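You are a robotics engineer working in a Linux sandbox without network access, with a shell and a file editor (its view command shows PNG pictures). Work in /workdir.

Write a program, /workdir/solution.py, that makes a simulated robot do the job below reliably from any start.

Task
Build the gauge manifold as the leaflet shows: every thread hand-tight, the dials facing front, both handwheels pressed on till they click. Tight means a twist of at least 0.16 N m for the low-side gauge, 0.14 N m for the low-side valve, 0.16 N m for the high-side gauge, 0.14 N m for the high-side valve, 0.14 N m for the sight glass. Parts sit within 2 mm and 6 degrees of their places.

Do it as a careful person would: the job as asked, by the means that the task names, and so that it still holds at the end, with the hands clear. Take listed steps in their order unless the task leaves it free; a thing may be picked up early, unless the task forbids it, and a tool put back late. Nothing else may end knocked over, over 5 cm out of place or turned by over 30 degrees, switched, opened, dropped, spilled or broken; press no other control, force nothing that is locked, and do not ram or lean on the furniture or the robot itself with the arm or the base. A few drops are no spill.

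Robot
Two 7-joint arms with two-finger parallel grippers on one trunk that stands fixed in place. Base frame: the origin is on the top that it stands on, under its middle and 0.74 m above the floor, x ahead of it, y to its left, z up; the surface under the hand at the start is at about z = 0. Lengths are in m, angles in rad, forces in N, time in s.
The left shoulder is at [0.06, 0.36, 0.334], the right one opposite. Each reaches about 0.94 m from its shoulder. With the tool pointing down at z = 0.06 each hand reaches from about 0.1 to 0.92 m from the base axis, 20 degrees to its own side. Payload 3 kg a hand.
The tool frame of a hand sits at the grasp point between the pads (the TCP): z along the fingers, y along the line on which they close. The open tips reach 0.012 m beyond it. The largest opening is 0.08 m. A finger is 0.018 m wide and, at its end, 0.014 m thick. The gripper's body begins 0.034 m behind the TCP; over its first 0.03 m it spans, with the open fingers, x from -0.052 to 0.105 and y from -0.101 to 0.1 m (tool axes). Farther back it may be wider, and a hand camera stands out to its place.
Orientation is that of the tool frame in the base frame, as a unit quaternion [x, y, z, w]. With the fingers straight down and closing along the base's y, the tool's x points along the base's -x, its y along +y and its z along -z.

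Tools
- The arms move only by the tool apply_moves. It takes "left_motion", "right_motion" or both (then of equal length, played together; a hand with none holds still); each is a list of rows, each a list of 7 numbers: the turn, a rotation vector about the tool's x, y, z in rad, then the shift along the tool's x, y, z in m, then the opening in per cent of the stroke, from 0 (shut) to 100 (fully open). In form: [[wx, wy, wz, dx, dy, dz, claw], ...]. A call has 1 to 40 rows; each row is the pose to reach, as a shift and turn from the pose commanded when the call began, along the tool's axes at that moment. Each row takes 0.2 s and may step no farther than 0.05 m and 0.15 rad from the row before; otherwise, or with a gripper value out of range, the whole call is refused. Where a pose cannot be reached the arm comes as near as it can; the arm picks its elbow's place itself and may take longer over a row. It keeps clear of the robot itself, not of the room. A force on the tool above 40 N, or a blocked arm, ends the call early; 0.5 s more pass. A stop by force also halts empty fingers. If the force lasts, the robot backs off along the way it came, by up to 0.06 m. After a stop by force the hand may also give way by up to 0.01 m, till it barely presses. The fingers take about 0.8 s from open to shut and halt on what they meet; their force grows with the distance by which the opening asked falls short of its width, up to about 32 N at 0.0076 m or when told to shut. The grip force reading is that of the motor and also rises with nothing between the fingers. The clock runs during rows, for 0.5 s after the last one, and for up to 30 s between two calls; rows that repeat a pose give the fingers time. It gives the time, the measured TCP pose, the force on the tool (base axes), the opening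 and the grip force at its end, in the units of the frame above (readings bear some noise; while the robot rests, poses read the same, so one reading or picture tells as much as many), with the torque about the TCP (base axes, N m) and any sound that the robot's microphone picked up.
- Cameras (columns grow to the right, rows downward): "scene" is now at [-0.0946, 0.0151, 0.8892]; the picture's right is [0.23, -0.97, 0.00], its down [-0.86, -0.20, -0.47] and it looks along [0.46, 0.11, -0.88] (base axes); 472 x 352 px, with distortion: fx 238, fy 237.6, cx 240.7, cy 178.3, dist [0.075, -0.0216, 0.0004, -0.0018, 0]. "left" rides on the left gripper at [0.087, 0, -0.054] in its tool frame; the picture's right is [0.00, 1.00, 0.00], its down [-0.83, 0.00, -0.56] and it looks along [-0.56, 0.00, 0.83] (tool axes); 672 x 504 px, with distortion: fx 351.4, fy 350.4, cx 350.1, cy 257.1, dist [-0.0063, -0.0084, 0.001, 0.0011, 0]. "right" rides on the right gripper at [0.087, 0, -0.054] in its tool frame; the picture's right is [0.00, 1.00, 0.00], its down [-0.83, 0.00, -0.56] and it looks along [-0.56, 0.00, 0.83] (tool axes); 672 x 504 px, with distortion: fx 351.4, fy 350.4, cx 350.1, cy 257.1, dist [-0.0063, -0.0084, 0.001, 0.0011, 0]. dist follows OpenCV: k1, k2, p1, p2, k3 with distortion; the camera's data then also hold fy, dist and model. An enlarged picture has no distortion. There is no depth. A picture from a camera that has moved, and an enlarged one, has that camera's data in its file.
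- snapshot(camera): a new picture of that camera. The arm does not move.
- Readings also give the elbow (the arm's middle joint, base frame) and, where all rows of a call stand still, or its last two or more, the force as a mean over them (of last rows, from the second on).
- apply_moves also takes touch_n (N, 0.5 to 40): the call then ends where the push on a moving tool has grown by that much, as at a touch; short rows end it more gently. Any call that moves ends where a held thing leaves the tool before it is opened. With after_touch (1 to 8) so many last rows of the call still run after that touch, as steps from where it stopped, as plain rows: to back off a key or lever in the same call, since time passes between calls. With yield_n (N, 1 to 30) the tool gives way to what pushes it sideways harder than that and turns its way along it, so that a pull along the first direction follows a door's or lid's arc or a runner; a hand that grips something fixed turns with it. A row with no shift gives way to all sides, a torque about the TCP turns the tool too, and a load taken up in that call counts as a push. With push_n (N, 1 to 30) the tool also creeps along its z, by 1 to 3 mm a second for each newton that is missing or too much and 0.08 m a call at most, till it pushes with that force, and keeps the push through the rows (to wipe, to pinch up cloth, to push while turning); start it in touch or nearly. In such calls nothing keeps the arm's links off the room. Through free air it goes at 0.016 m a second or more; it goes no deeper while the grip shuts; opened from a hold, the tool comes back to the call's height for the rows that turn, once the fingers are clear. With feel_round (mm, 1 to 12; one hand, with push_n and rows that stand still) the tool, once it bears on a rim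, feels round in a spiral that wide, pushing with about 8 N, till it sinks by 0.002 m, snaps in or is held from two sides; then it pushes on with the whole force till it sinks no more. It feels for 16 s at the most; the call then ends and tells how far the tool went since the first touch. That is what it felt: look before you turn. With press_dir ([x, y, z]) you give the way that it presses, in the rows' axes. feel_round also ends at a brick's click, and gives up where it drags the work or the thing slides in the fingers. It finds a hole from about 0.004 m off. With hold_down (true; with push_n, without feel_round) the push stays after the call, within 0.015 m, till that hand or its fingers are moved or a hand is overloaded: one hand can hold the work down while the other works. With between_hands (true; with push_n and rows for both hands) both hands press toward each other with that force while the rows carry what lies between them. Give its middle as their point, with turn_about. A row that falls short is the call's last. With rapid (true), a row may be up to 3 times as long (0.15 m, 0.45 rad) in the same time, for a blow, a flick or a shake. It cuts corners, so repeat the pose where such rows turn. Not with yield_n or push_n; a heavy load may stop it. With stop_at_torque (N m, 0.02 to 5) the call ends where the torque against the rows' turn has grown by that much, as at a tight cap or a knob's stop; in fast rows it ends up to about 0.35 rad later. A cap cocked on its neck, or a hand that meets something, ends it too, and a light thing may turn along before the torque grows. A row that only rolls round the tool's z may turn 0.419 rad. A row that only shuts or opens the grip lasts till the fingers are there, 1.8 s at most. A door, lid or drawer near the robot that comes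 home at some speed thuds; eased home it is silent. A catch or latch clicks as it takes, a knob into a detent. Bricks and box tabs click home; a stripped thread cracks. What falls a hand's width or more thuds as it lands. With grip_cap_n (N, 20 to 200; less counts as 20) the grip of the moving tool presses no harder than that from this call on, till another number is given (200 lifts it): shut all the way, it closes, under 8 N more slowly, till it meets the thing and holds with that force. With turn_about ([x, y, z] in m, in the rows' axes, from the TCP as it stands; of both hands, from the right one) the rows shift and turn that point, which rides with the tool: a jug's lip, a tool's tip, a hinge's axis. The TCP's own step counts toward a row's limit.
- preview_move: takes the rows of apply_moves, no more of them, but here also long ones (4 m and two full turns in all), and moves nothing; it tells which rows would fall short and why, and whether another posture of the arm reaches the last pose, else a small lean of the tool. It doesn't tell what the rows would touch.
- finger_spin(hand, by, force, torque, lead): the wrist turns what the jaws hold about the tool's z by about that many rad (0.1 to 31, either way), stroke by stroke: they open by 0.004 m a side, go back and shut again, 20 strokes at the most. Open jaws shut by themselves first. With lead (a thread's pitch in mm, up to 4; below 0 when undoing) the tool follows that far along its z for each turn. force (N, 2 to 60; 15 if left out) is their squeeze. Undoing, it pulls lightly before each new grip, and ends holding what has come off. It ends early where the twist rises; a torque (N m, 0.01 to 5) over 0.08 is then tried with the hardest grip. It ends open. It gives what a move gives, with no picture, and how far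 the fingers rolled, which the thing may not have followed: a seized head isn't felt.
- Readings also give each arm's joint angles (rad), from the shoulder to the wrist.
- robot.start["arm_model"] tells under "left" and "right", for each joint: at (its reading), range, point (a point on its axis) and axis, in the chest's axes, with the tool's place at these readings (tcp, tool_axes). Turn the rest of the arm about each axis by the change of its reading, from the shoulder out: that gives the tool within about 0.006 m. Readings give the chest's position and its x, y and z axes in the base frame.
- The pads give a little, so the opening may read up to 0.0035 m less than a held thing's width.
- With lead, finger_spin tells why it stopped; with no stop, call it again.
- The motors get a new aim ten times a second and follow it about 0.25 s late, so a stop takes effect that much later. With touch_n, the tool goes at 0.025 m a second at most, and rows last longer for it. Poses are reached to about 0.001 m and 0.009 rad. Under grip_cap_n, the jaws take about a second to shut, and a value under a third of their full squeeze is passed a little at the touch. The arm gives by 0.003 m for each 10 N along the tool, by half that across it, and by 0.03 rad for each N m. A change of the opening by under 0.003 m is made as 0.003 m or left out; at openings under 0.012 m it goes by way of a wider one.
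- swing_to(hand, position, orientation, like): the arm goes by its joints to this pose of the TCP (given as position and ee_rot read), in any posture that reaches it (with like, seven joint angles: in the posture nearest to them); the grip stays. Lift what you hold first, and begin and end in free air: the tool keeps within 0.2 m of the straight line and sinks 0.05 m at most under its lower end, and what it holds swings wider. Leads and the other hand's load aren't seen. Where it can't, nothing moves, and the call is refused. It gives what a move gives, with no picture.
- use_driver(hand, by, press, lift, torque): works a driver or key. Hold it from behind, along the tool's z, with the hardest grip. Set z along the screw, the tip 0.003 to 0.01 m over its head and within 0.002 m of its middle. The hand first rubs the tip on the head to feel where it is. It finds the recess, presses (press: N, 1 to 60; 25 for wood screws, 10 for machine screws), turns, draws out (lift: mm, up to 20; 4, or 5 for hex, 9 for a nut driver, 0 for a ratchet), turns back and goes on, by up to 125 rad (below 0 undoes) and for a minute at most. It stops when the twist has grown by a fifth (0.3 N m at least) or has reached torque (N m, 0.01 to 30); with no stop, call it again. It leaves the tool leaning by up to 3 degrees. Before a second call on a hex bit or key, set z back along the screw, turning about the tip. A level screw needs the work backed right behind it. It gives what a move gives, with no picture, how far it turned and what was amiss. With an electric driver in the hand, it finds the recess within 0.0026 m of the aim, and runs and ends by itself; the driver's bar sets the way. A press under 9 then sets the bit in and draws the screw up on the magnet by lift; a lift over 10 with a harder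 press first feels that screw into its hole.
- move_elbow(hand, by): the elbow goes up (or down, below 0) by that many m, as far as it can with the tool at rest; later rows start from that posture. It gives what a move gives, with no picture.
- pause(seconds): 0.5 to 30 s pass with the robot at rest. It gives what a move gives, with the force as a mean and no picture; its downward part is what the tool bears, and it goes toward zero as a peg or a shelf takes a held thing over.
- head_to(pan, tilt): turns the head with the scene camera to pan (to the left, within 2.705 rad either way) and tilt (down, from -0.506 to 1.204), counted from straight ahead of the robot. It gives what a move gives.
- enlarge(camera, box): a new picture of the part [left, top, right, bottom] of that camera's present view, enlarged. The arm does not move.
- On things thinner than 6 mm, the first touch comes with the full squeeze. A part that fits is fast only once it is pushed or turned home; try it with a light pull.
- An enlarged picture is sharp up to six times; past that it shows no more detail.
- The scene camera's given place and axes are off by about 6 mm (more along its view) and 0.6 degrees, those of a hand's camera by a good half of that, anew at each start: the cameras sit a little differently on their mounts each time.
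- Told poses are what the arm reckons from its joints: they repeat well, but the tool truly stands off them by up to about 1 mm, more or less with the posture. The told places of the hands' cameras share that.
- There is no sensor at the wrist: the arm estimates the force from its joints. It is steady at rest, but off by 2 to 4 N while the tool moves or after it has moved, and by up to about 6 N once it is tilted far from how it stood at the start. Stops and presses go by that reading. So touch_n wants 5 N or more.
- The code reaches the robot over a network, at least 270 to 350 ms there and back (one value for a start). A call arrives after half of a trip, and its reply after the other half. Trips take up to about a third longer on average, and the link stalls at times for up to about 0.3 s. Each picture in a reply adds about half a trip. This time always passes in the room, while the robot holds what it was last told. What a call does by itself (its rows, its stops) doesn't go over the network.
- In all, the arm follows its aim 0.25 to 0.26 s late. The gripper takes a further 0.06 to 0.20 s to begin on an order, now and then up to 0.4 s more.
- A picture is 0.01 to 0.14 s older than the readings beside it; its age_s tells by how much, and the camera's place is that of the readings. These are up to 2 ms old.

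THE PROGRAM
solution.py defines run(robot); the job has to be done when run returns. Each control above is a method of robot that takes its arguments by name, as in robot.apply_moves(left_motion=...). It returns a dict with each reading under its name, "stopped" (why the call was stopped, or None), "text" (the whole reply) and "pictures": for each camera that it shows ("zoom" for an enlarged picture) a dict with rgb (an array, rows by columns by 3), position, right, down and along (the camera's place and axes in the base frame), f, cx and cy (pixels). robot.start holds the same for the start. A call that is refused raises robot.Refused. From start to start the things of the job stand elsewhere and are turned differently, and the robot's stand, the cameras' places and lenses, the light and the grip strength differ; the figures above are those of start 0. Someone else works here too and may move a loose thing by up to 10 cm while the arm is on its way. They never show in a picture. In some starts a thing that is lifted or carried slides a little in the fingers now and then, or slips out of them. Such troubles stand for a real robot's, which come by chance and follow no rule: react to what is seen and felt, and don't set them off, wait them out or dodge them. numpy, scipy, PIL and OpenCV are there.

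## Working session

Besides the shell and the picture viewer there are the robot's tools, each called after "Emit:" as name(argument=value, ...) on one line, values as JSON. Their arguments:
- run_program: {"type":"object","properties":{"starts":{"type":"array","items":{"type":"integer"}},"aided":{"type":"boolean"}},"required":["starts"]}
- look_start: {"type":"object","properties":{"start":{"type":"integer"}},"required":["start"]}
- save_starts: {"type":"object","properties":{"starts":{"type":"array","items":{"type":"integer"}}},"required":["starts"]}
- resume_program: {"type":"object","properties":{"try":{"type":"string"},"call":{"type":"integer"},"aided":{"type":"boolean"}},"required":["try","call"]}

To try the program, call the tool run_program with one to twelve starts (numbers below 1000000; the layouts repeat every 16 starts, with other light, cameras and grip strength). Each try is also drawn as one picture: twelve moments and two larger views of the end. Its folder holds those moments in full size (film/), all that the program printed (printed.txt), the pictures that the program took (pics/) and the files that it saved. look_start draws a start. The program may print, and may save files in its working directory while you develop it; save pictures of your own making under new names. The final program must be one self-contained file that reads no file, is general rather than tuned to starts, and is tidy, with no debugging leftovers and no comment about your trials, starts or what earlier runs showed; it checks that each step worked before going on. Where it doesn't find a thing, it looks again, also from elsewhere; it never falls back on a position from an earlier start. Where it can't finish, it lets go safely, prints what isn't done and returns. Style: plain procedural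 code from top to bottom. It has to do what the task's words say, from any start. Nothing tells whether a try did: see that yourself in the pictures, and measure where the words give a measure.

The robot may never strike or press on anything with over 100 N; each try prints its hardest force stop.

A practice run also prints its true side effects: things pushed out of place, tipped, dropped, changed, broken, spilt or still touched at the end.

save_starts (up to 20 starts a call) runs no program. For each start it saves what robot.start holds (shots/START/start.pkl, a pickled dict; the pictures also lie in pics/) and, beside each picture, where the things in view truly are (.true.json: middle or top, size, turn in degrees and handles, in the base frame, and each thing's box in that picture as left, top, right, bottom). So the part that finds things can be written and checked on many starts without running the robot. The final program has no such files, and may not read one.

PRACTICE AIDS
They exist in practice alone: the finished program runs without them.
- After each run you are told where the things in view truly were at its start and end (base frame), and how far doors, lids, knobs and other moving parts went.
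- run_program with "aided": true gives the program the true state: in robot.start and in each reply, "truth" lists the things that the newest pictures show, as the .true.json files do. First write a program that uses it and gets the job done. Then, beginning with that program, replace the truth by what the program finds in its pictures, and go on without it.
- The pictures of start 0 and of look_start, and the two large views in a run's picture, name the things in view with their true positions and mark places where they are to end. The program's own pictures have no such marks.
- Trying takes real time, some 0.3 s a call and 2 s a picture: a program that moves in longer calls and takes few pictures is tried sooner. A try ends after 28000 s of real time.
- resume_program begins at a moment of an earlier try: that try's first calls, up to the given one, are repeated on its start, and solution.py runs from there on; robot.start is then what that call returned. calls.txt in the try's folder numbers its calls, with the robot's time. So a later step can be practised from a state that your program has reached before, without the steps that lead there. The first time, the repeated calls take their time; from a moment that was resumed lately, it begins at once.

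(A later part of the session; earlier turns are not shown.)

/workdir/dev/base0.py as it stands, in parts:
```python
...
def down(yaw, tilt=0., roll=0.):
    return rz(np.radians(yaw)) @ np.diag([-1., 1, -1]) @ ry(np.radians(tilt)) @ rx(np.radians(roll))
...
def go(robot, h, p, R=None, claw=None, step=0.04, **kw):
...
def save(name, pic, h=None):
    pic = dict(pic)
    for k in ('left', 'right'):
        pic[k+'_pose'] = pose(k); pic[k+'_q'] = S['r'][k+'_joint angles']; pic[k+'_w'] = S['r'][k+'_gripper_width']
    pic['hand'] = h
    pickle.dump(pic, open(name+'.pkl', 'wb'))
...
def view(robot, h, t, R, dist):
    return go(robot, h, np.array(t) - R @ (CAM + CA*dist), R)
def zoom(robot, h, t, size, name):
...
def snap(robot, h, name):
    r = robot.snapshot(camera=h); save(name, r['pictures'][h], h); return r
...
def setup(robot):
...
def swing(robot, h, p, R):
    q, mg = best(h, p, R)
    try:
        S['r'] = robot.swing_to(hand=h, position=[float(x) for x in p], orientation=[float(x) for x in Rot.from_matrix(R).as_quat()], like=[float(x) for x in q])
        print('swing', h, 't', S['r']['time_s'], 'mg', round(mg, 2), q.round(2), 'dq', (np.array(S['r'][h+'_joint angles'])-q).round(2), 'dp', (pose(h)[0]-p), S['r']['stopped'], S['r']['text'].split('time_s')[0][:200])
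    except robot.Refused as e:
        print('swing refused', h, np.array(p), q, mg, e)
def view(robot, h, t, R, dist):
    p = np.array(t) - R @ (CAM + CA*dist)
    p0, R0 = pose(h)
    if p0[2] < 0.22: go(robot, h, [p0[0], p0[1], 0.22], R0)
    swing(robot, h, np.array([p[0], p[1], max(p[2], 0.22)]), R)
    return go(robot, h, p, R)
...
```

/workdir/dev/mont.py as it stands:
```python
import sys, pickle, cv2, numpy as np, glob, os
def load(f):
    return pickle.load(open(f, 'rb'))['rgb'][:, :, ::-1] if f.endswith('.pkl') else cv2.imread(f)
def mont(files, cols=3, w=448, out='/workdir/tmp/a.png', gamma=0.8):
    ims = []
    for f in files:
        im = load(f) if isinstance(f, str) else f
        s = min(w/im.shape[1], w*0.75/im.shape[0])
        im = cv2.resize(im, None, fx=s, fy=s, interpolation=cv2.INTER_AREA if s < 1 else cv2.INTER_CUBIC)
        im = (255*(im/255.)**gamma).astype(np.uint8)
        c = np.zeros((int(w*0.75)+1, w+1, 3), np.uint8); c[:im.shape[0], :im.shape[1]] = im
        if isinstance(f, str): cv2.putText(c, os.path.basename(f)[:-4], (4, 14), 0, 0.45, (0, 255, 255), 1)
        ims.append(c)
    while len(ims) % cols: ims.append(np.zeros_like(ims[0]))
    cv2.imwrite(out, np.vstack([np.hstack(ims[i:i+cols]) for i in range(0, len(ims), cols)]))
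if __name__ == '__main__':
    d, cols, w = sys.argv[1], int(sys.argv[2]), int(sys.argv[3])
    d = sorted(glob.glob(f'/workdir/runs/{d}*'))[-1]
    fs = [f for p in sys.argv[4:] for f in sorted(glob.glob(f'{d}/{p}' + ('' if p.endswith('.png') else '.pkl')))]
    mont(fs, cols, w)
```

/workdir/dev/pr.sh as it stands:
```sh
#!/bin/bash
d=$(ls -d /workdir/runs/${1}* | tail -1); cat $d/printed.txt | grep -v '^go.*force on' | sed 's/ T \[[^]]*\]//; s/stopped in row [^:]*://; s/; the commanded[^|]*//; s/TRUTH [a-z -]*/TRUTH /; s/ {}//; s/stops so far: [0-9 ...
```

Emit:
resume_program(try="015_start2", call=170, aided=true)

```text
start 2: the program ran to its end; ended at 607 s after 34 calls; force stops 1, the hardest at 40 N; side effects: none; picture: runs/017_start2/film.png
truly, at the start (base frame, m): sight glass middle [0.432, -0.032, 0.011], turned 29.0 degrees; low-side valve middle [0.18, 0.143, 0.011], turned -13.0 degrees; high-side valve middle [0.253, 0.087, 0.011], turned -124.0 degrees; low-side handwheel middle [0.175, 0.057, 0.008], turned 66.0 degrees; high-side handwheel middle [0.261, -0.004, 0.008], turned -40.0 degrees; low-side gauge middle [0.452, 0.194, 0.013], turned 169.0 degrees; high-side gauge middle [0.41, -0.125, 0.052], turned -90.0 degrees; leaflet middle [0.612, 0.015, 0.133], turned -88.0 degrees; blue coupling middle [0.352, -0.362, 0.008], turned -173.0 degrees; green coupling middle [0.307, -0.277, 0.008], turned -173.0 degrees; hose chart middle [0.639, -0.55, 0.133], turned -90.0 degrees; red coupling middle [0.262, -0.342, 0.008], turned -173.0 degrees; yellow coupling middle [0.217, -0.232, 0.008], turned -173.0 degrees
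truly, at the end (base frame, m): sight glass middle [0.432, -0.032, 0.011], turned 29.0 degrees; low-side valve middle [0.18, 0.143, 0.011], turned -13.0 degrees; high-side valve middle [0.355, -0.048, 0.056], turned 180.0 degrees; low-side handwheel middle [0.175, 0.057, 0.008], turned 66.0 degrees; high-side handwheel middle [0.355, -0.048, 0.074], turned -40.0 degrees; low-side gauge middle [0.452, 0.194, 0.013], turned 169.0 degrees; high-side gauge middle [0.355, 0.018, 0.082], turned -90.0 degrees; leaflet middle [0.612, 0.015, 0.133], turned -88.0 degrees; yellow coupling middle [0.217, -0.232, 0.008], turned -173.0 degrees; green coupling middle [0.307, -0.277, 0.008], turned -173.0 degrees; blue coupling middle [0.352, -0.362, 0.008], turned -173.0 degrees; red coupling middle [0.262, -0.342, 0.008], turned -173.0 degrees
1, the hardest at 40 N
   yaw -23.9
turn 0.3 0.015 t 531.6 p [0.3554, 0.0179, 0.11] F [-0.2, -0.9, 1.6] T [-0.11, -0.16, 0.04] w 0.0259 g 24.7 q7 -0.037 stop None | stops so far: 1, the hardest at 40 N
   yaw -58.2
turn 0.3 0.015 t 544.9 p [0.3553, 0.0179, 0.1099] F [-0.7, -0.4, 0.2] T [-0.09, -0.37, -0.01] w 0.0259 g 24.7 q7 -0.562 stop stopped in row 39 (left hand): the torque grew by the amount asked; the commanded pose is now the measured one | stops so far: 1, the hardest at 40 N
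   yaw -90.2
   TRUTH high-side gauge [0.355, 0.018, 0.082] yaw -90.0 tilt 0 [0.036, 0.128] {}
pause t 549.2 p [0.3553, 0.0179, 0.1099] F [-1.0, -0.4, 0.2] T [-0.1, -0.33, 0.04] w 0.0259 g 24.7 q7 -0.56 stop None | stops so far: 1, the hardest at 40 N
back t 551.6 p [0.3555, 0.0179, 0.11] F [0.5, -0.4, 1.7] T [0.12, -0.12, 0.15] w 0.0259 g 24.3 q7 0.192 stop None | stops so far: 1, the hardest at 40 N
turn 0.3 0.06 t 555.6 p [0.3553, 0.0179, 0.1099] F [1.3, -0.6, 1.7] T [-0.01, -0.04, 0.16] w 0.0262 g 25.0 q7 -0.571 stop stopped in row 15 (left hand): the torque grew by the amount asked; the commanded pose is now the measured one | stops so far: 1, the hardest at 40 N
   yaw -90.3
   TRUTH high-side gauge [0.355, 0.018, 0.082] yaw -90.0 tilt 0 [0.036, 0.128] {}
pause t 559.9 p [0.3553, 0.0179, 0.1099] F [1.1, -0.5, 1.6] T [-0.02, -0.04, 0.22] w 0.0259 g 25.0 q7 -0.567 stop None | stops so far: 1, the hardest at 40 N
back t 562.3 p [0.3555, 0.0179, 0.11] F [0.1, 0.8, 1.8] T [-0.16, -0.32, 0.16] w 0.0259 g 24.7 q7 0.195 stop None | stops so far: 1, the hardest at 40 N
spin 0.5 t 580.8 p [0.3556, 0.0181, 0.1098] F [-0.8, 1.5, 0.7] T [-0.32, -0.28, 0.08] w 0.0611 g 0.0 q7 -0.22 stop None | stops so far: 1, the hardest at 40 N / fingers rolled: 0.995 / strokes: 2
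   TRUTH high-side gauge [0.355, 0.018, 0.082] yaw -69.0 tilt 0 [0.036, 0.128] {}
spin 0.7 t 593.7 p [0.3556, 0.018, 0.1096] F [0.1, -1.9, 0.8] T [0.12, -0.11, 0.05] w 0.0403 g 0.1 q7 -0.597 stop the twist at the wrist rose to the torque asked for | stops so far: 1, the hardest at 40 N / fingers rolled: 0.349 / strokes: 2
   TRUTH high-side gauge [0.355, 0.018, 0.082] yaw -90.0 tilt 0 [0.036, 0.128] {}
spin 1.0 t 606.5 p [0.3556, 0.0186, 0.1096] F [-0.1, -1.5, -0.6] T [0.11, -0.29, 0.09] w 0.0416 g 0.0 q7 -0.744 stop the twist at the wrist rose to the torque asked for | stops so far: 1, the hardest at 40 N / fingers rolled: 0.0 / strokes: 2
   TRUTH high-side gauge [0.355, 0.018, 0.082] yaw -90.0 tilt 0 [0.036, 0.128] {}
```

```bash
cd /workdir; grep -v '^back' $(ls -d runs/0* | tail -1)/printed.txt | sed 's/ p \[[^]]*\] F \[[^]]*\]//; s/stops so far.*//; s/stopped in row \([0-9]*\)[^:]*:/row \1/; s/TRUTH[^]]*]//; s/tilt.*//' | cut -c1-130 | tr '\n' ';' | sed 's/turn/\nturn/g; s/spin/\nspin/g'
```

```text
turn 0.1 0.03 t 454.7 T [-0.02, -0.12, -0.17] w 0.0259 g 25.4 q7 -0.145 stop row 39 the torque grew by the amount asked; the comma;   yaw -64.8;    yaw -65.0 ;pause t 459.0 T [-0.04, -0.15, -0.15] w 0.0259 g 24.9 q7 -0.145 stop None | ;
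turn 0.15 0.03 t 470.0 T [0.03, -0.14, -0.09] w 0.0259 g 25.2 q7 -0.29 stop row 33 the torque grew by the amount asked; the comman;   yaw -73.5;    yaw -74.0 ;pause t 474.2 T [0.03, -0.13, -0.06] w 0.0259 g 24.5 q7 -0.288 stop None | ;
turn 0.2 0.03 t 478.4 T [-0.14, -0.16, 0.19] w 0.0259 g 24.6 q7 0.372 stop row 5 the torque grew by the amount asked; the commande;   yaw -33.6;    yaw -34.0 ;pause t 482.7 T [-0.12, -0.15, 0.18] w 0.0259 g 25.3 q7 0.372 stop None | ;
turn 0.2 0.015 t 490.9 T [0.02, -0.3, 0.26] w 0.0259 g 24.9 q7 0.909 stop row 17 the torque grew by the amount asked; the commande;   yaw -1.3;    yaw -1.0 ;pause t 495.2 T [0.0, -0.27, 0.25] w 0.0259 g 25.2 q7 0.911 stop None | ;
turn 0.3 0.015 t 510.4 T [-0.17, -0.31, 0.15] w 0.0259 g 25.3 q7 1.108 stop None | ;   yaw 10.6;
turn 0.3 0.015 t 519.6 T [-0.16, -0.4, 0.01] w 0.0259 g 25.1 q7 0.532 stop None | ;   yaw -23.9;
turn 0.3 0.015 t 531.6 T [-0.11, -0.16, 0.04] w 0.0259 g 24.7 q7 -0.037 stop None | ;   yaw -58.2;
turn 0.3 0.015 t 544.9 T [-0.09, -0.37, -0.01] w 0.0259 g 24.7 q7 -0.562 stop row 39 the torque grew by the amount asked; the comm;   yaw -90.2;    yaw -90.0 ;pause t 549.2 T [-0.1, -0.33, 0.04] w 0.0259 g 24.7 q7 -0.56 stop None | ;
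turn 0.3 0.06 t 555.6 T [-0.01, -0.04, 0.16] w 0.0262 g 25.0 q7 -0.571 stop row 15 the torque grew by the amount asked; the comman;   yaw -90.3;    yaw -90.0 ;pause t 559.9 T [-0.02, -0.04, 0.22] w 0.0259 g 25.0 q7 -0.567 stop None | ;
spin 0.5 t 580.8 T [-0.32, -0.28, 0.08] w 0.0611 g 0.0 q7 -0.22 stop None | ;    yaw -69.0 ;
spin 0.7 t 593.7 T [0.12, -0.11, 0.05] w 0.0403 g 0.1 q7 -0.597 stop the twist at the wrist rose to the torque asked for | ;    yaw -90.0 ;
spin 1.0 t 606.5 T [0.11, -0.29, 0.09] w 0.0416 g 0.0 q7 -0.744 stop the twist at the wrist rose to the torque asked for | ;    yaw -90.0 ;
```

```bash
cd /workdir
cat > dev/e2.py <<'EOF'
def run(robot):
    setup(robot)
    go(robot, 'right', [0.35, -0.35, 0.36], down(0))
    go(robot, 'left', [0.35, 0.3, 0.36], down(0))
    swing(robot, 'left', np.array([0.3, 0.55, 0.35]), down(0))
    for i, (t, yaw, tilt, d) in enumerate([([0.4, -0.25, 0.05], 90, -10, .45), ([0.4, -0.3, 0.05], 10, -10, .45), ([0.38, -0.3, 0.05], 0, 34, .42), ([0.2, -0.2, 0.0], 140, 20, .45), ([0.0, 0, 0.15], 135, -25, .5)]):
        view(robot, 'right', t, down(yaw, tilt), d); snap(robot, 'right', f'env{i}')
    swing(robot, 'right', np.array([0.3, -0.55, 0.35]), down(0))
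    for i, (t, yaw, tilt, d) in enumerate([([0.4, -0.2, 0.05], -80, -25, .5), ([0.0, 0, 0.15], -135, -25, .55), ([0.0, 0, 0.15], -175, -25, .55), ([0.5, 0.3, 0.1], 10, -10, .45), ([0.52, 0.2, 0.1], -60, -10, .5), ([0.26, 0.15, 0.03], -90, -25, .33)]):
        view(robot, 'left', t, down(yaw, tilt), d); snap(robot, 'left', f'envl{i}')
    swing(robot, 'left', np.array([0.3, 0.55, 0.35]), down(0))
    for i, b in enumerate([[150, 140, 310, 260], [250, 130, 410, 250], [170, 70, 330, 190], [0, 0, 472, 352]]):
        save(f'sc{i}', robot.enlarge(camera='scene', box=b)['pictures']['zoom'])
    swing(robot, 'right', np.array([0.3, -0.15, 0.33]), down(90, -56))
    for i, yaw in enumerate([0, -90, -180]):
        swing(robot, 'left', np.array([0.3, 0.22, 0.17]), down(yaw)); zoom(robot, 'right', [0.3, 0.22, 0.25], 0.3, f'hand{i}')
    zoom(robot, 'right', [0.3, 0.22, 0.36], 0.55, 'hand3')
EOF
cat dev/base0.py dev/e2.py > solution.py
```

```text
(no output)
```

Emit:
run_program(starts=[0])

```text
start 0: the program ran to its end; ended at 82 s after 50 calls; force stops 0; side effects: none; picture: runs/018_start0/film.png
truly, at the start (base frame, m): sight glass middle [0.256, -0.191, 0.011], turned -19.0 degrees; low-side valve middle [0.349, 0.123, 0.011], turned -58.0 degrees; high-side valve middle [0.106, 0.148, 0.011], turned -44.0 degrees; low-side handwheel middle [0.129, 0.219, 0.008], turned -48.0 degrees; high-side handwheel middle [0.145, 0.016, 0.008], turned 65.0 degrees; low-side gauge middle [0.388, 0.4, 0.013], turned 67.0 degrees; high-side gauge middle [0.323, -0.028, 0.013], turned -110.0 degrees; leaflet middle [0.518, 0.118, 0.133], turned -88.0 degrees; blue coupling middle [0.252, -0.312, 0.008], turned -173.0 degrees; green coupling middle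 [0.207, -0.227, 0.008], turned -173.0 degrees; hose chart middle [0.539, -0.5, 0.133], turned -90.0 degrees
truly, at the end (base frame, m): sight glass middle [0.256, -0.191, 0.011], turned -19.0 degrees; low-side valve middle [0.349, 0.123, 0.011], turned -58.0 degrees; high-side valve middle [0.106, 0.148, 0.011], turned -44.0 degrees; low-side handwheel middle [0.129, 0.219, 0.008], turned -48.0 degrees; high-side handwheel middle [0.145, 0.016, 0.008], turned 65.0 degrees; low-side gauge middle [0.388, 0.4, 0.013], turned 67.0 degrees; high-side gauge middle [0.323, -0.028, 0.013], turned -110.0 degrees; leaflet middle [0.518, 0.118, 0.133], turned -88.0 degrees; green coupling middle [0.207, -0.227, 0.008], turned -173.0 degrees; blue coupling middle [0.252, -0.312, 0.008], turned -173.0 degrees; yellow coupling middle [0.117, -0.182, 0.008], turned -173.0 degrees; red coupling middle [0.162, -0.292, 0.008], turned -173.0 degrees
0.338   0.3345] [ 0.1685 -1.7279  0.0025  3.0369  0.0036  1.7458 -0.0058] -0.029188113985865086 it found no way there; nothing moved
go right [ 0.1847 -0.338   0.3345] err 0.0513 0.285 None
swing right t 19.7 mg 0.9 [ 0.1  -0.2   0.03  2.14  0.07  1.79  0.11] dq [-0.02  0.    0.01 -0.    0.   -0.   -0.  ] dp [ 0.0006 -0.0003 -0.0005] None 
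swing right t 24.2 mg 0.15 [ 1.29 -1.24 -0.24  2.89 -0.56  1.61 -1.2 ] dq [-0.04  0.01  0.03  0.    0.02 -0.02 -0.03] dp [-0.0002 -0.0003 -0.    ] None 
swing right t 28.8 mg 0.31 [ 0.08 -1.06  0.13  2.73  0.46  1.74 -2.22] dq [-0.03  0.    0.02 -0.01  0.01  0.01 -0.02] dp [-0.0004  0.0003  0.0001] None 
swing right t 33.5 mg 0.31 [-0.67 -0.81  0.    2.73  0.    1.22 -0.67] dq [ 0. -0. -0.  0. -0. -0.  0.] dp [ 0.0001 -0.0006  0.0004] None 
swing left t 36.1 mg 0.18 [ 0.3  -0.69  0.33  2.86  0.78  0.78 -1.33] dq [-0. -0.  0.  0. -0. -0.  0.] dp [-0.0003  0.0002 -0.0003] None 
swing left t 40.0 mg 0.42 [ 0.15 -0.95 -0.02  2.62  0.33  1.73 -2.2 ] dq [ 0.01 -0.   -0.01  0.   -0.   -0.    0.01] dp [-0.0002  0.0004  0.0004] None 
swing left t 43.9 mg 1.04 [ 0.74 -0.15 -0.06  2.    0.29  1.62 -2.4 ] dq [-0.02 -0.    0.02  0.    0.   -0.   -0.  ] dp [-0.0005 -0.0003  0.0001] None 
swing left t 50.9 mg 0.2 [ 0.7  -1.19 -0.15  2.84 -0.27  1.38  0.85] dq [-0.02  0.    0.01  0.    0.02 -0.   -0.02] dp [ 0.      0.0002 -0.0003] None 
swing left t 56.5 mg 0.51 [-0.29 -0.74  0.02  2.53  0.19  1.32 -1.37] dq [ 0.03 -0.   -0.02  0.   -0.01 -0.    0.02] dp [ 0.     -0.0006  0.    ] None 
swing refused left [0.26   0.3318 0.22  ] [-0.6029 -1.2508  0.4926  3.0369  0.852   1.4809 -2.2776] -0.0886665489210287 it found no way there; nothing moved
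go left [0.26   0.3318 0.1868] err 0.0724 0.147 None
swing left t 64.9 mg 0.31 [-0.67 -0.81  0.    2.73  0.    1.22 -0.67] dq [ 0.01  0.   -0.01 -0.   -0.01  0.    0.  ] dp [0.0003 0.0001 0.0001] None 
swing right t 69.7 mg 0.01 [ 0.12 -0.97  0.17  3.03  1.24  1.19 -1.92] dq [ 0.    0.01 -0.   -0.   -0.   -0.    0.  ] dp [0.0001 0.0007 0.0001] None 
swing left t 72.4 mg -0.02 [ 0.05 -0.64  0.66  3.04  0.61  0.7   0.13] dq [-0.22 -0.14  0.29 -0.    0.27  0.14 -0.18] dp [-0.0001 -0.0004 -0.0001] None 
swing left t 77.0 mg -0.01 [ 1.06 -0.66 -0.74  3.04 -0.68  0.73 -0.6 ] dq [ 0.16 -0.11 -0.21 -0.   -0.19  0.11  0.13] dp [ 0.0001 -0.0005  0.0001] None 
swing left t 80.8 mg -0.01 [ 1.04 -0.65 -0.72  3.04 -0.65  0.72 -2.18] dq [ 0.19 -0.13 -0.25 -0.01 -0.23  0.13  0.15] dp [ 0.     -0.0002 -0.0003] None
```

```bash
cd /workdir; python3 dev/mont.py 0 2 672 'hand?'
```

```text
(no output)
```

View /workdir/tmp/a.png

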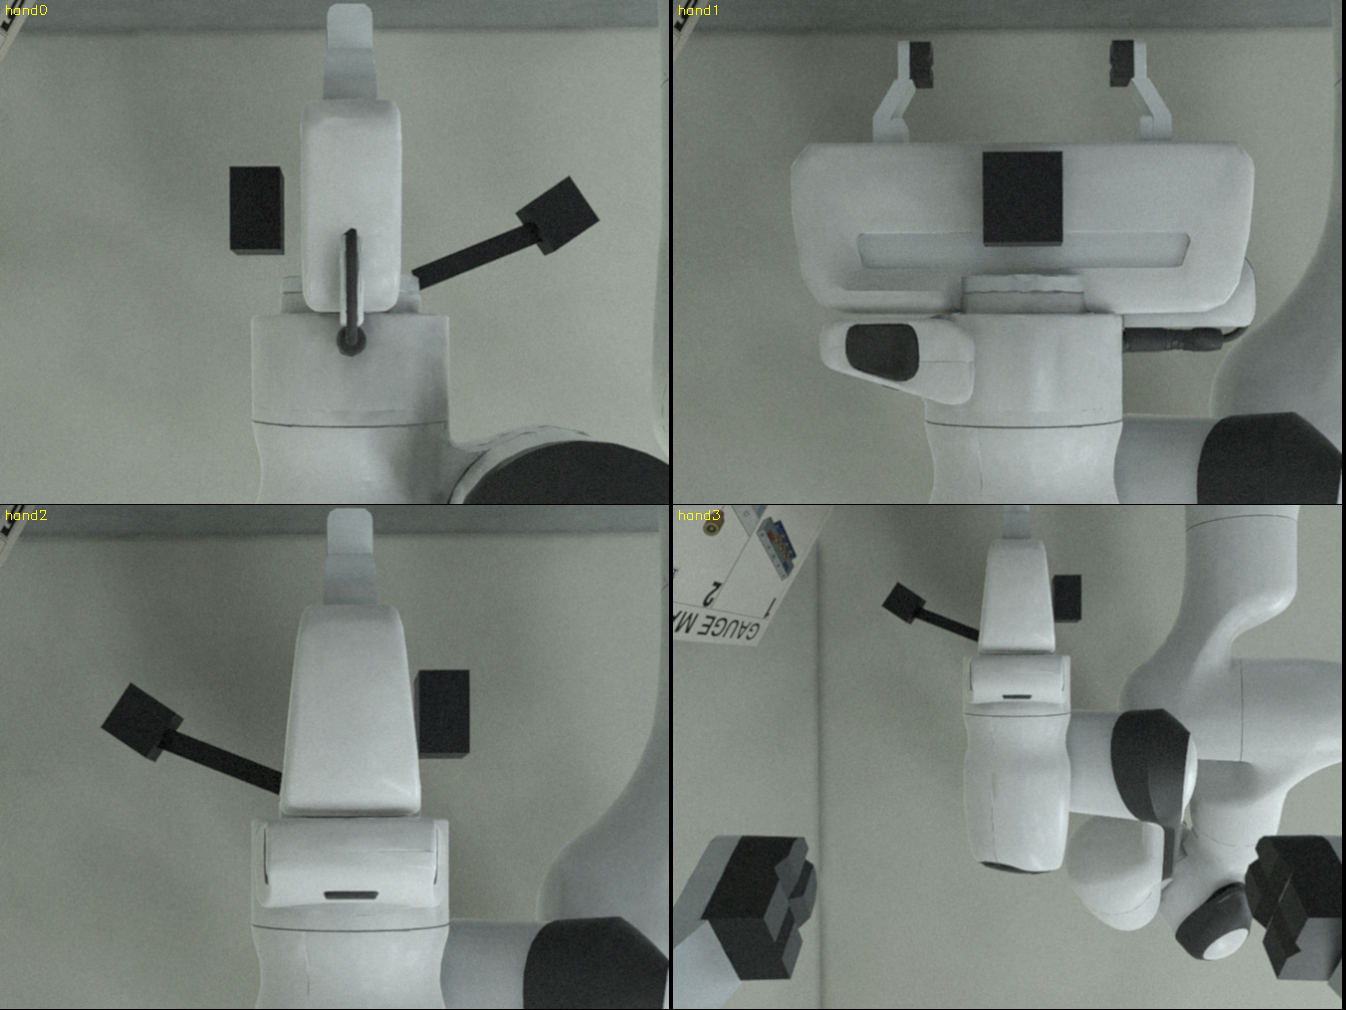

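```bash
cd /workdir; ls; ls dev runs; cat dev/base0.py
```

```text
dev
pics
runs
shots
solution.py
start0
tmp
dev:
base0.py
cal0.npy
e1.py
e2.py
e3.py
e4.py
fit1.py
fit2.py
geo.py
mont.py
pr.sh

runs:
002_start1
003_start0
004_start0
005_start0
006_start0
007_start0
008_start4
009_start4
010_start4
011_start2
012_start2
013_start2
014_start2
015_start2
016_start2
017_start2
018_start0
import numpy as np, cv2, pickle, time
from scipy.spatial.transform import Rotation as Rot
np.set_printoptions(precision=4, suppress=True, linewidth=150)
S = {}
def pose(h):
    r = S['r']
    return np.array(r[h+'_position']), Rot.from_quat(r[h+'_ee_rot']).as_matrix()
def rz(a): return Rot.from_euler('z', a).as_matrix()
def ry(a): return Rot.from_euler('y', a).as_matrix()
def rx(a): return Rot.from_euler('x', a).as_matrix()
def down(yaw, tilt=0., roll=0.):
    return rz(np.radians(yaw)) @ np.diag([-1., 1, -1]) @ ry(np.radians(tilt)) @ rx(np.radians(roll))
LENS = dict(f=351.4, cx=350.1, cy=257.1)
CLAW = {'left': 100, 'right': 100}
def go(robot, h, p, R=None, claw=None, step=0.04, **kw):
    if claw is not None: CLAW[h] = claw
    while True:
        p0, R0 = pose(h)
        if R is None: R = R0
        d = R0.T @ (np.array(p) - p0); w = Rot.from_matrix(R0.T @ R).as_rotvec()
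        n = int(max(np.linalg.norm(d)/step, np.linalg.norm(w)/0.13)) + 1
        rows = [list(w*k/n)+list(d*k/n)+[CLAW[h]] for k in range(1, n+1)]
        S['r'] = robot.apply_moves(**{h+'_motion': rows[:40]}, **kw)
        if n <= 40 or S['r']['stopped']: break
    p1, R1 = pose(h)
    e = np.linalg.norm(p1-p); a = Rot.from_matrix(R1.T@R).magnitude()
    if e > 0.003 or a > 0.02 or S['r']['stopped']: print('go', h, np.array(p), 'err', round(e, 4), round(a, 3), str(S['r']['stopped'])[:70])
    return S['r']
def save(name, pic, h=None):
    pic = dict(pic)
    for k in ('left', 'right'):
        pic[k+'_pose'] = pose(k); pic[k+'_q'] = S['r'][k+'_joint angles']; pic[k+'_w'] = S['r'][k+'_gripper_width']
    pic['hand'] = h
    pickle.dump(pic, open(name+'.pkl', 'wb'))
CAM = np.array([0.087, 0, -0.054]); CA = np.array([-0.562, 0, 0.827]); CD = np.array([-0.827, 0, -0.562])
def view(robot, h, t, R, dist):
    return go(robot, h, np.array(t) - R @ (CAM + CA*dist), R)
def zoom(robot, h, t, size, name):
    p, R = pose(h); c = LENS
    v = R.T @ (np.array(t) - p) - CAM
    z = v @ CA; u = c['cx'] + c['f']*v[1]/z; w = c['cy'] + c['f']*(v @ CD)/z
    hw = max(56, c['f']*size/z/2); hh = hw*0.75
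    u = np.clip(u, hw, 672-hw); w = np.clip(w, hh, 504-hh)
    r = robot.enlarge(camera=h, box=[int(u-hw), int(w-hh), int(u+hw), int(w+hh)])
    save(name, r['pictures']['zoom'], h)
    return r
def snap(robot, h, name):
    r = robot.snapshot(camera=h); save(name, r['pictures'][h], h); return r
def grip(robot, h, claw, **kw):
    CLAW[h] = claw
    S['r'] = robot.apply_moves(**{h+'_motion': [[0]*6+[claw]]}, **kw); return S['r']
def show(h, tag=''):
    r = S['r']
    print(tag, 't', r['time_s'], 'p', r[h+'_position'], 'F', r[h+'_wrist_force'], 'T', r[h+'_wrist_torque'], 'w', r[h+'_gripper_width'], 'g', r[h+'_grasp_force'], 'q7', r[h+'_joint angles'][6], 'stop', str(r['stopped'])[:110], '|', ' / '.join(l for l in r['text'].split('\n') if not l.startswith(('left', 'right', 'chest', 'head', 'time_s', 'stopped'))))

ARM = {}
def setup(robot):
    S['r'] = robot.start
    LENS.update(robot.start['pictures'].get('left', {}))
    c = np.array(robot.start['chest position'])
    for h in ('left', 'right'):
        m = robot.start['arm_model'][h]
        ax = np.array(m['axis']); ax /= np.linalg.norm(ax, axis=1)[:, None]
        ARM[h] = dict(at=np.array(m['at']), lo=np.array(m['range'])[:, 0], hi=np.array(m['range'])[:, 1], pt=np.array(m['point'])+c, ax=ax,
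                      tcp=np.array(m['tcp'])+c, R=Rot.from_matrix(np.array(m['tool_axes']).T).as_matrix())
        K = np.cross(np.eye(3)[None], ax[:, None, :]); ARM[h]['K'] = K; ARM[h]['KK'] = K @ K
def fk(h, q):
    m = ARM[h]; n = len(q); d = q - m['at']
    R = np.tile(np.eye(3), (n, 1, 1)); t = np.zeros((n, 3)); A = np.empty((n, 7, 3)); P = np.empty((n, 7, 3))
    for j in range(7):
        A[:, j] = R @ m['ax'][j]; P[:, j] = R @ m['pt'][j] + t
        R = R @ (np.eye(3) + np.sin(d[:, j])[:, None, None]*m['K'][j] + (1-np.cos(d[:, j]))[:, None, None]*m['KK'][j])
        t = P[:, j] - R @ m['pt'][j]
    return R @ m['tcp'] + t, R @ m['R'], A, P
def ik(h, p, R, q, iters=40, tidy=1.):
    m = ARM[h]; q = np.array(q, float)
    for it in range(iters):
        pc, Rc, A, P = fk(h, q)
        e = np.hstack([p - pc, 0.3*Rot.from_matrix(R @ Rc.transpose(0, 2, 1)).as_rotvec()])
        J = np.concatenate([np.cross(A, pc[:, None]-P), 0.3*A], 2).transpose(0, 2, 1)
        Ji = J.transpose(0, 2, 1) @ np.linalg.inv(J @ J.transpose(0, 2, 1) + 1e-4*np.eye(6))
        g = np.exp(-(q-m['lo'])/0.25) - np.exp(-(m['hi']-q)/0.25) - 0.08*q*[0, 0, 1, 0, 1, 0, 0]
        g *= tidy*(it < iters-6)*0.6
        dq = (Ji @ (e - (J @ g[..., None])[..., 0])[..., None])[..., 0] + g
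        dq /= np.maximum(1, np.abs(dq).max(1)/0.5)[:, None]
        q = np.clip(q+dq, m['lo'], m['hi'])
    err = np.linalg.norm(e, axis=1)
    return q, np.where(err < 1e-3, np.minimum(q-m['lo'], m['hi']-q).min(1), -err)
def best(h, p, R):
    s = -1 if h == 'left' else 1
    az = np.arctan2(p[1]-ARM[h]['pt'][0][1], p[0]-0.06)*s
    seeds = np.array([[az-a, -0.2, a, 2.3, 0, 1., c] for a in (-.7, 0, .7) for c in (-2.7, -0.8, 1.1)])
    q, mg = ik(h, np.array(p)[None], R[None], seeds)
    el = fk(h, q)[3][:, 3, 2]
    i = np.argmax(np.minimum(mg, 0.3) + 0.5*el - 5*(mg < 0))
    return q[i], mg[i]
def swing(robot, h, p, R):
    q, mg = best(h, p, R)
    try:
        S['r'] = robot.swing_to(hand=h, position=[float(x) for x in p], orientation=[float(x) for x in Rot.from_matrix(R).as_quat()], like=[float(x) for x in q])
        print('swing', h, 't', S['r']['time_s'], 'mg', round(mg, 2), q.round(2), 'dq', (np.array(S['r'][h+'_joint angles'])-q).round(2), 'dp', (pose(h)[0]-p), S['r']['stopped'], S['r']['text'].split('time_s')[0][:200])
    except robot.Refused as e:
        print('swing refused', h, np.array(p), q, mg, e)
def view(robot, h, t, R, dist):
    p = np.array(t) - R @ (CAM + CA*dist)
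    p0, R0 = pose(h)
    if p0[2] < 0.22: go(robot, h, [p0[0], p0[1], 0.22], R0)
    swing(robot, h, np.array([p[0], p[1], max(p[2], 0.22)]), R)
    return go(robot, h, p, R)
def tr(name, r=None):
    r = r or S['r']
    for t in r.get('truth') or []:
        if t['name'] == name: print('   TRUTH', name, t['centre'], 'yaw', t['yaw'], 'tilt', t['tilt'], t['foot_top_z'], {k: v for k, v in t.items() if k not in ('name', 'centre', 'size', 'yaw', 'tilt', 'foot_top_z', 'box')}); return t
def mv(robot, h, rows, tag='', **kw):
    S['r'] = robot.apply_moves(**{h+'_motion': [[float(x) for x in r] for r in rows]}, **kw); show(h, tag); return S['r']
def zt(robot, h, name, size=0.07, off=0.008):
    p, R = pose(h); return zoom(robot, h, p+R[:, 2]*off, size, name)
def where(robot, name):
    return tr(name, robot.enlarge(camera='scene', box=[100, 50, 420, 290]))
```

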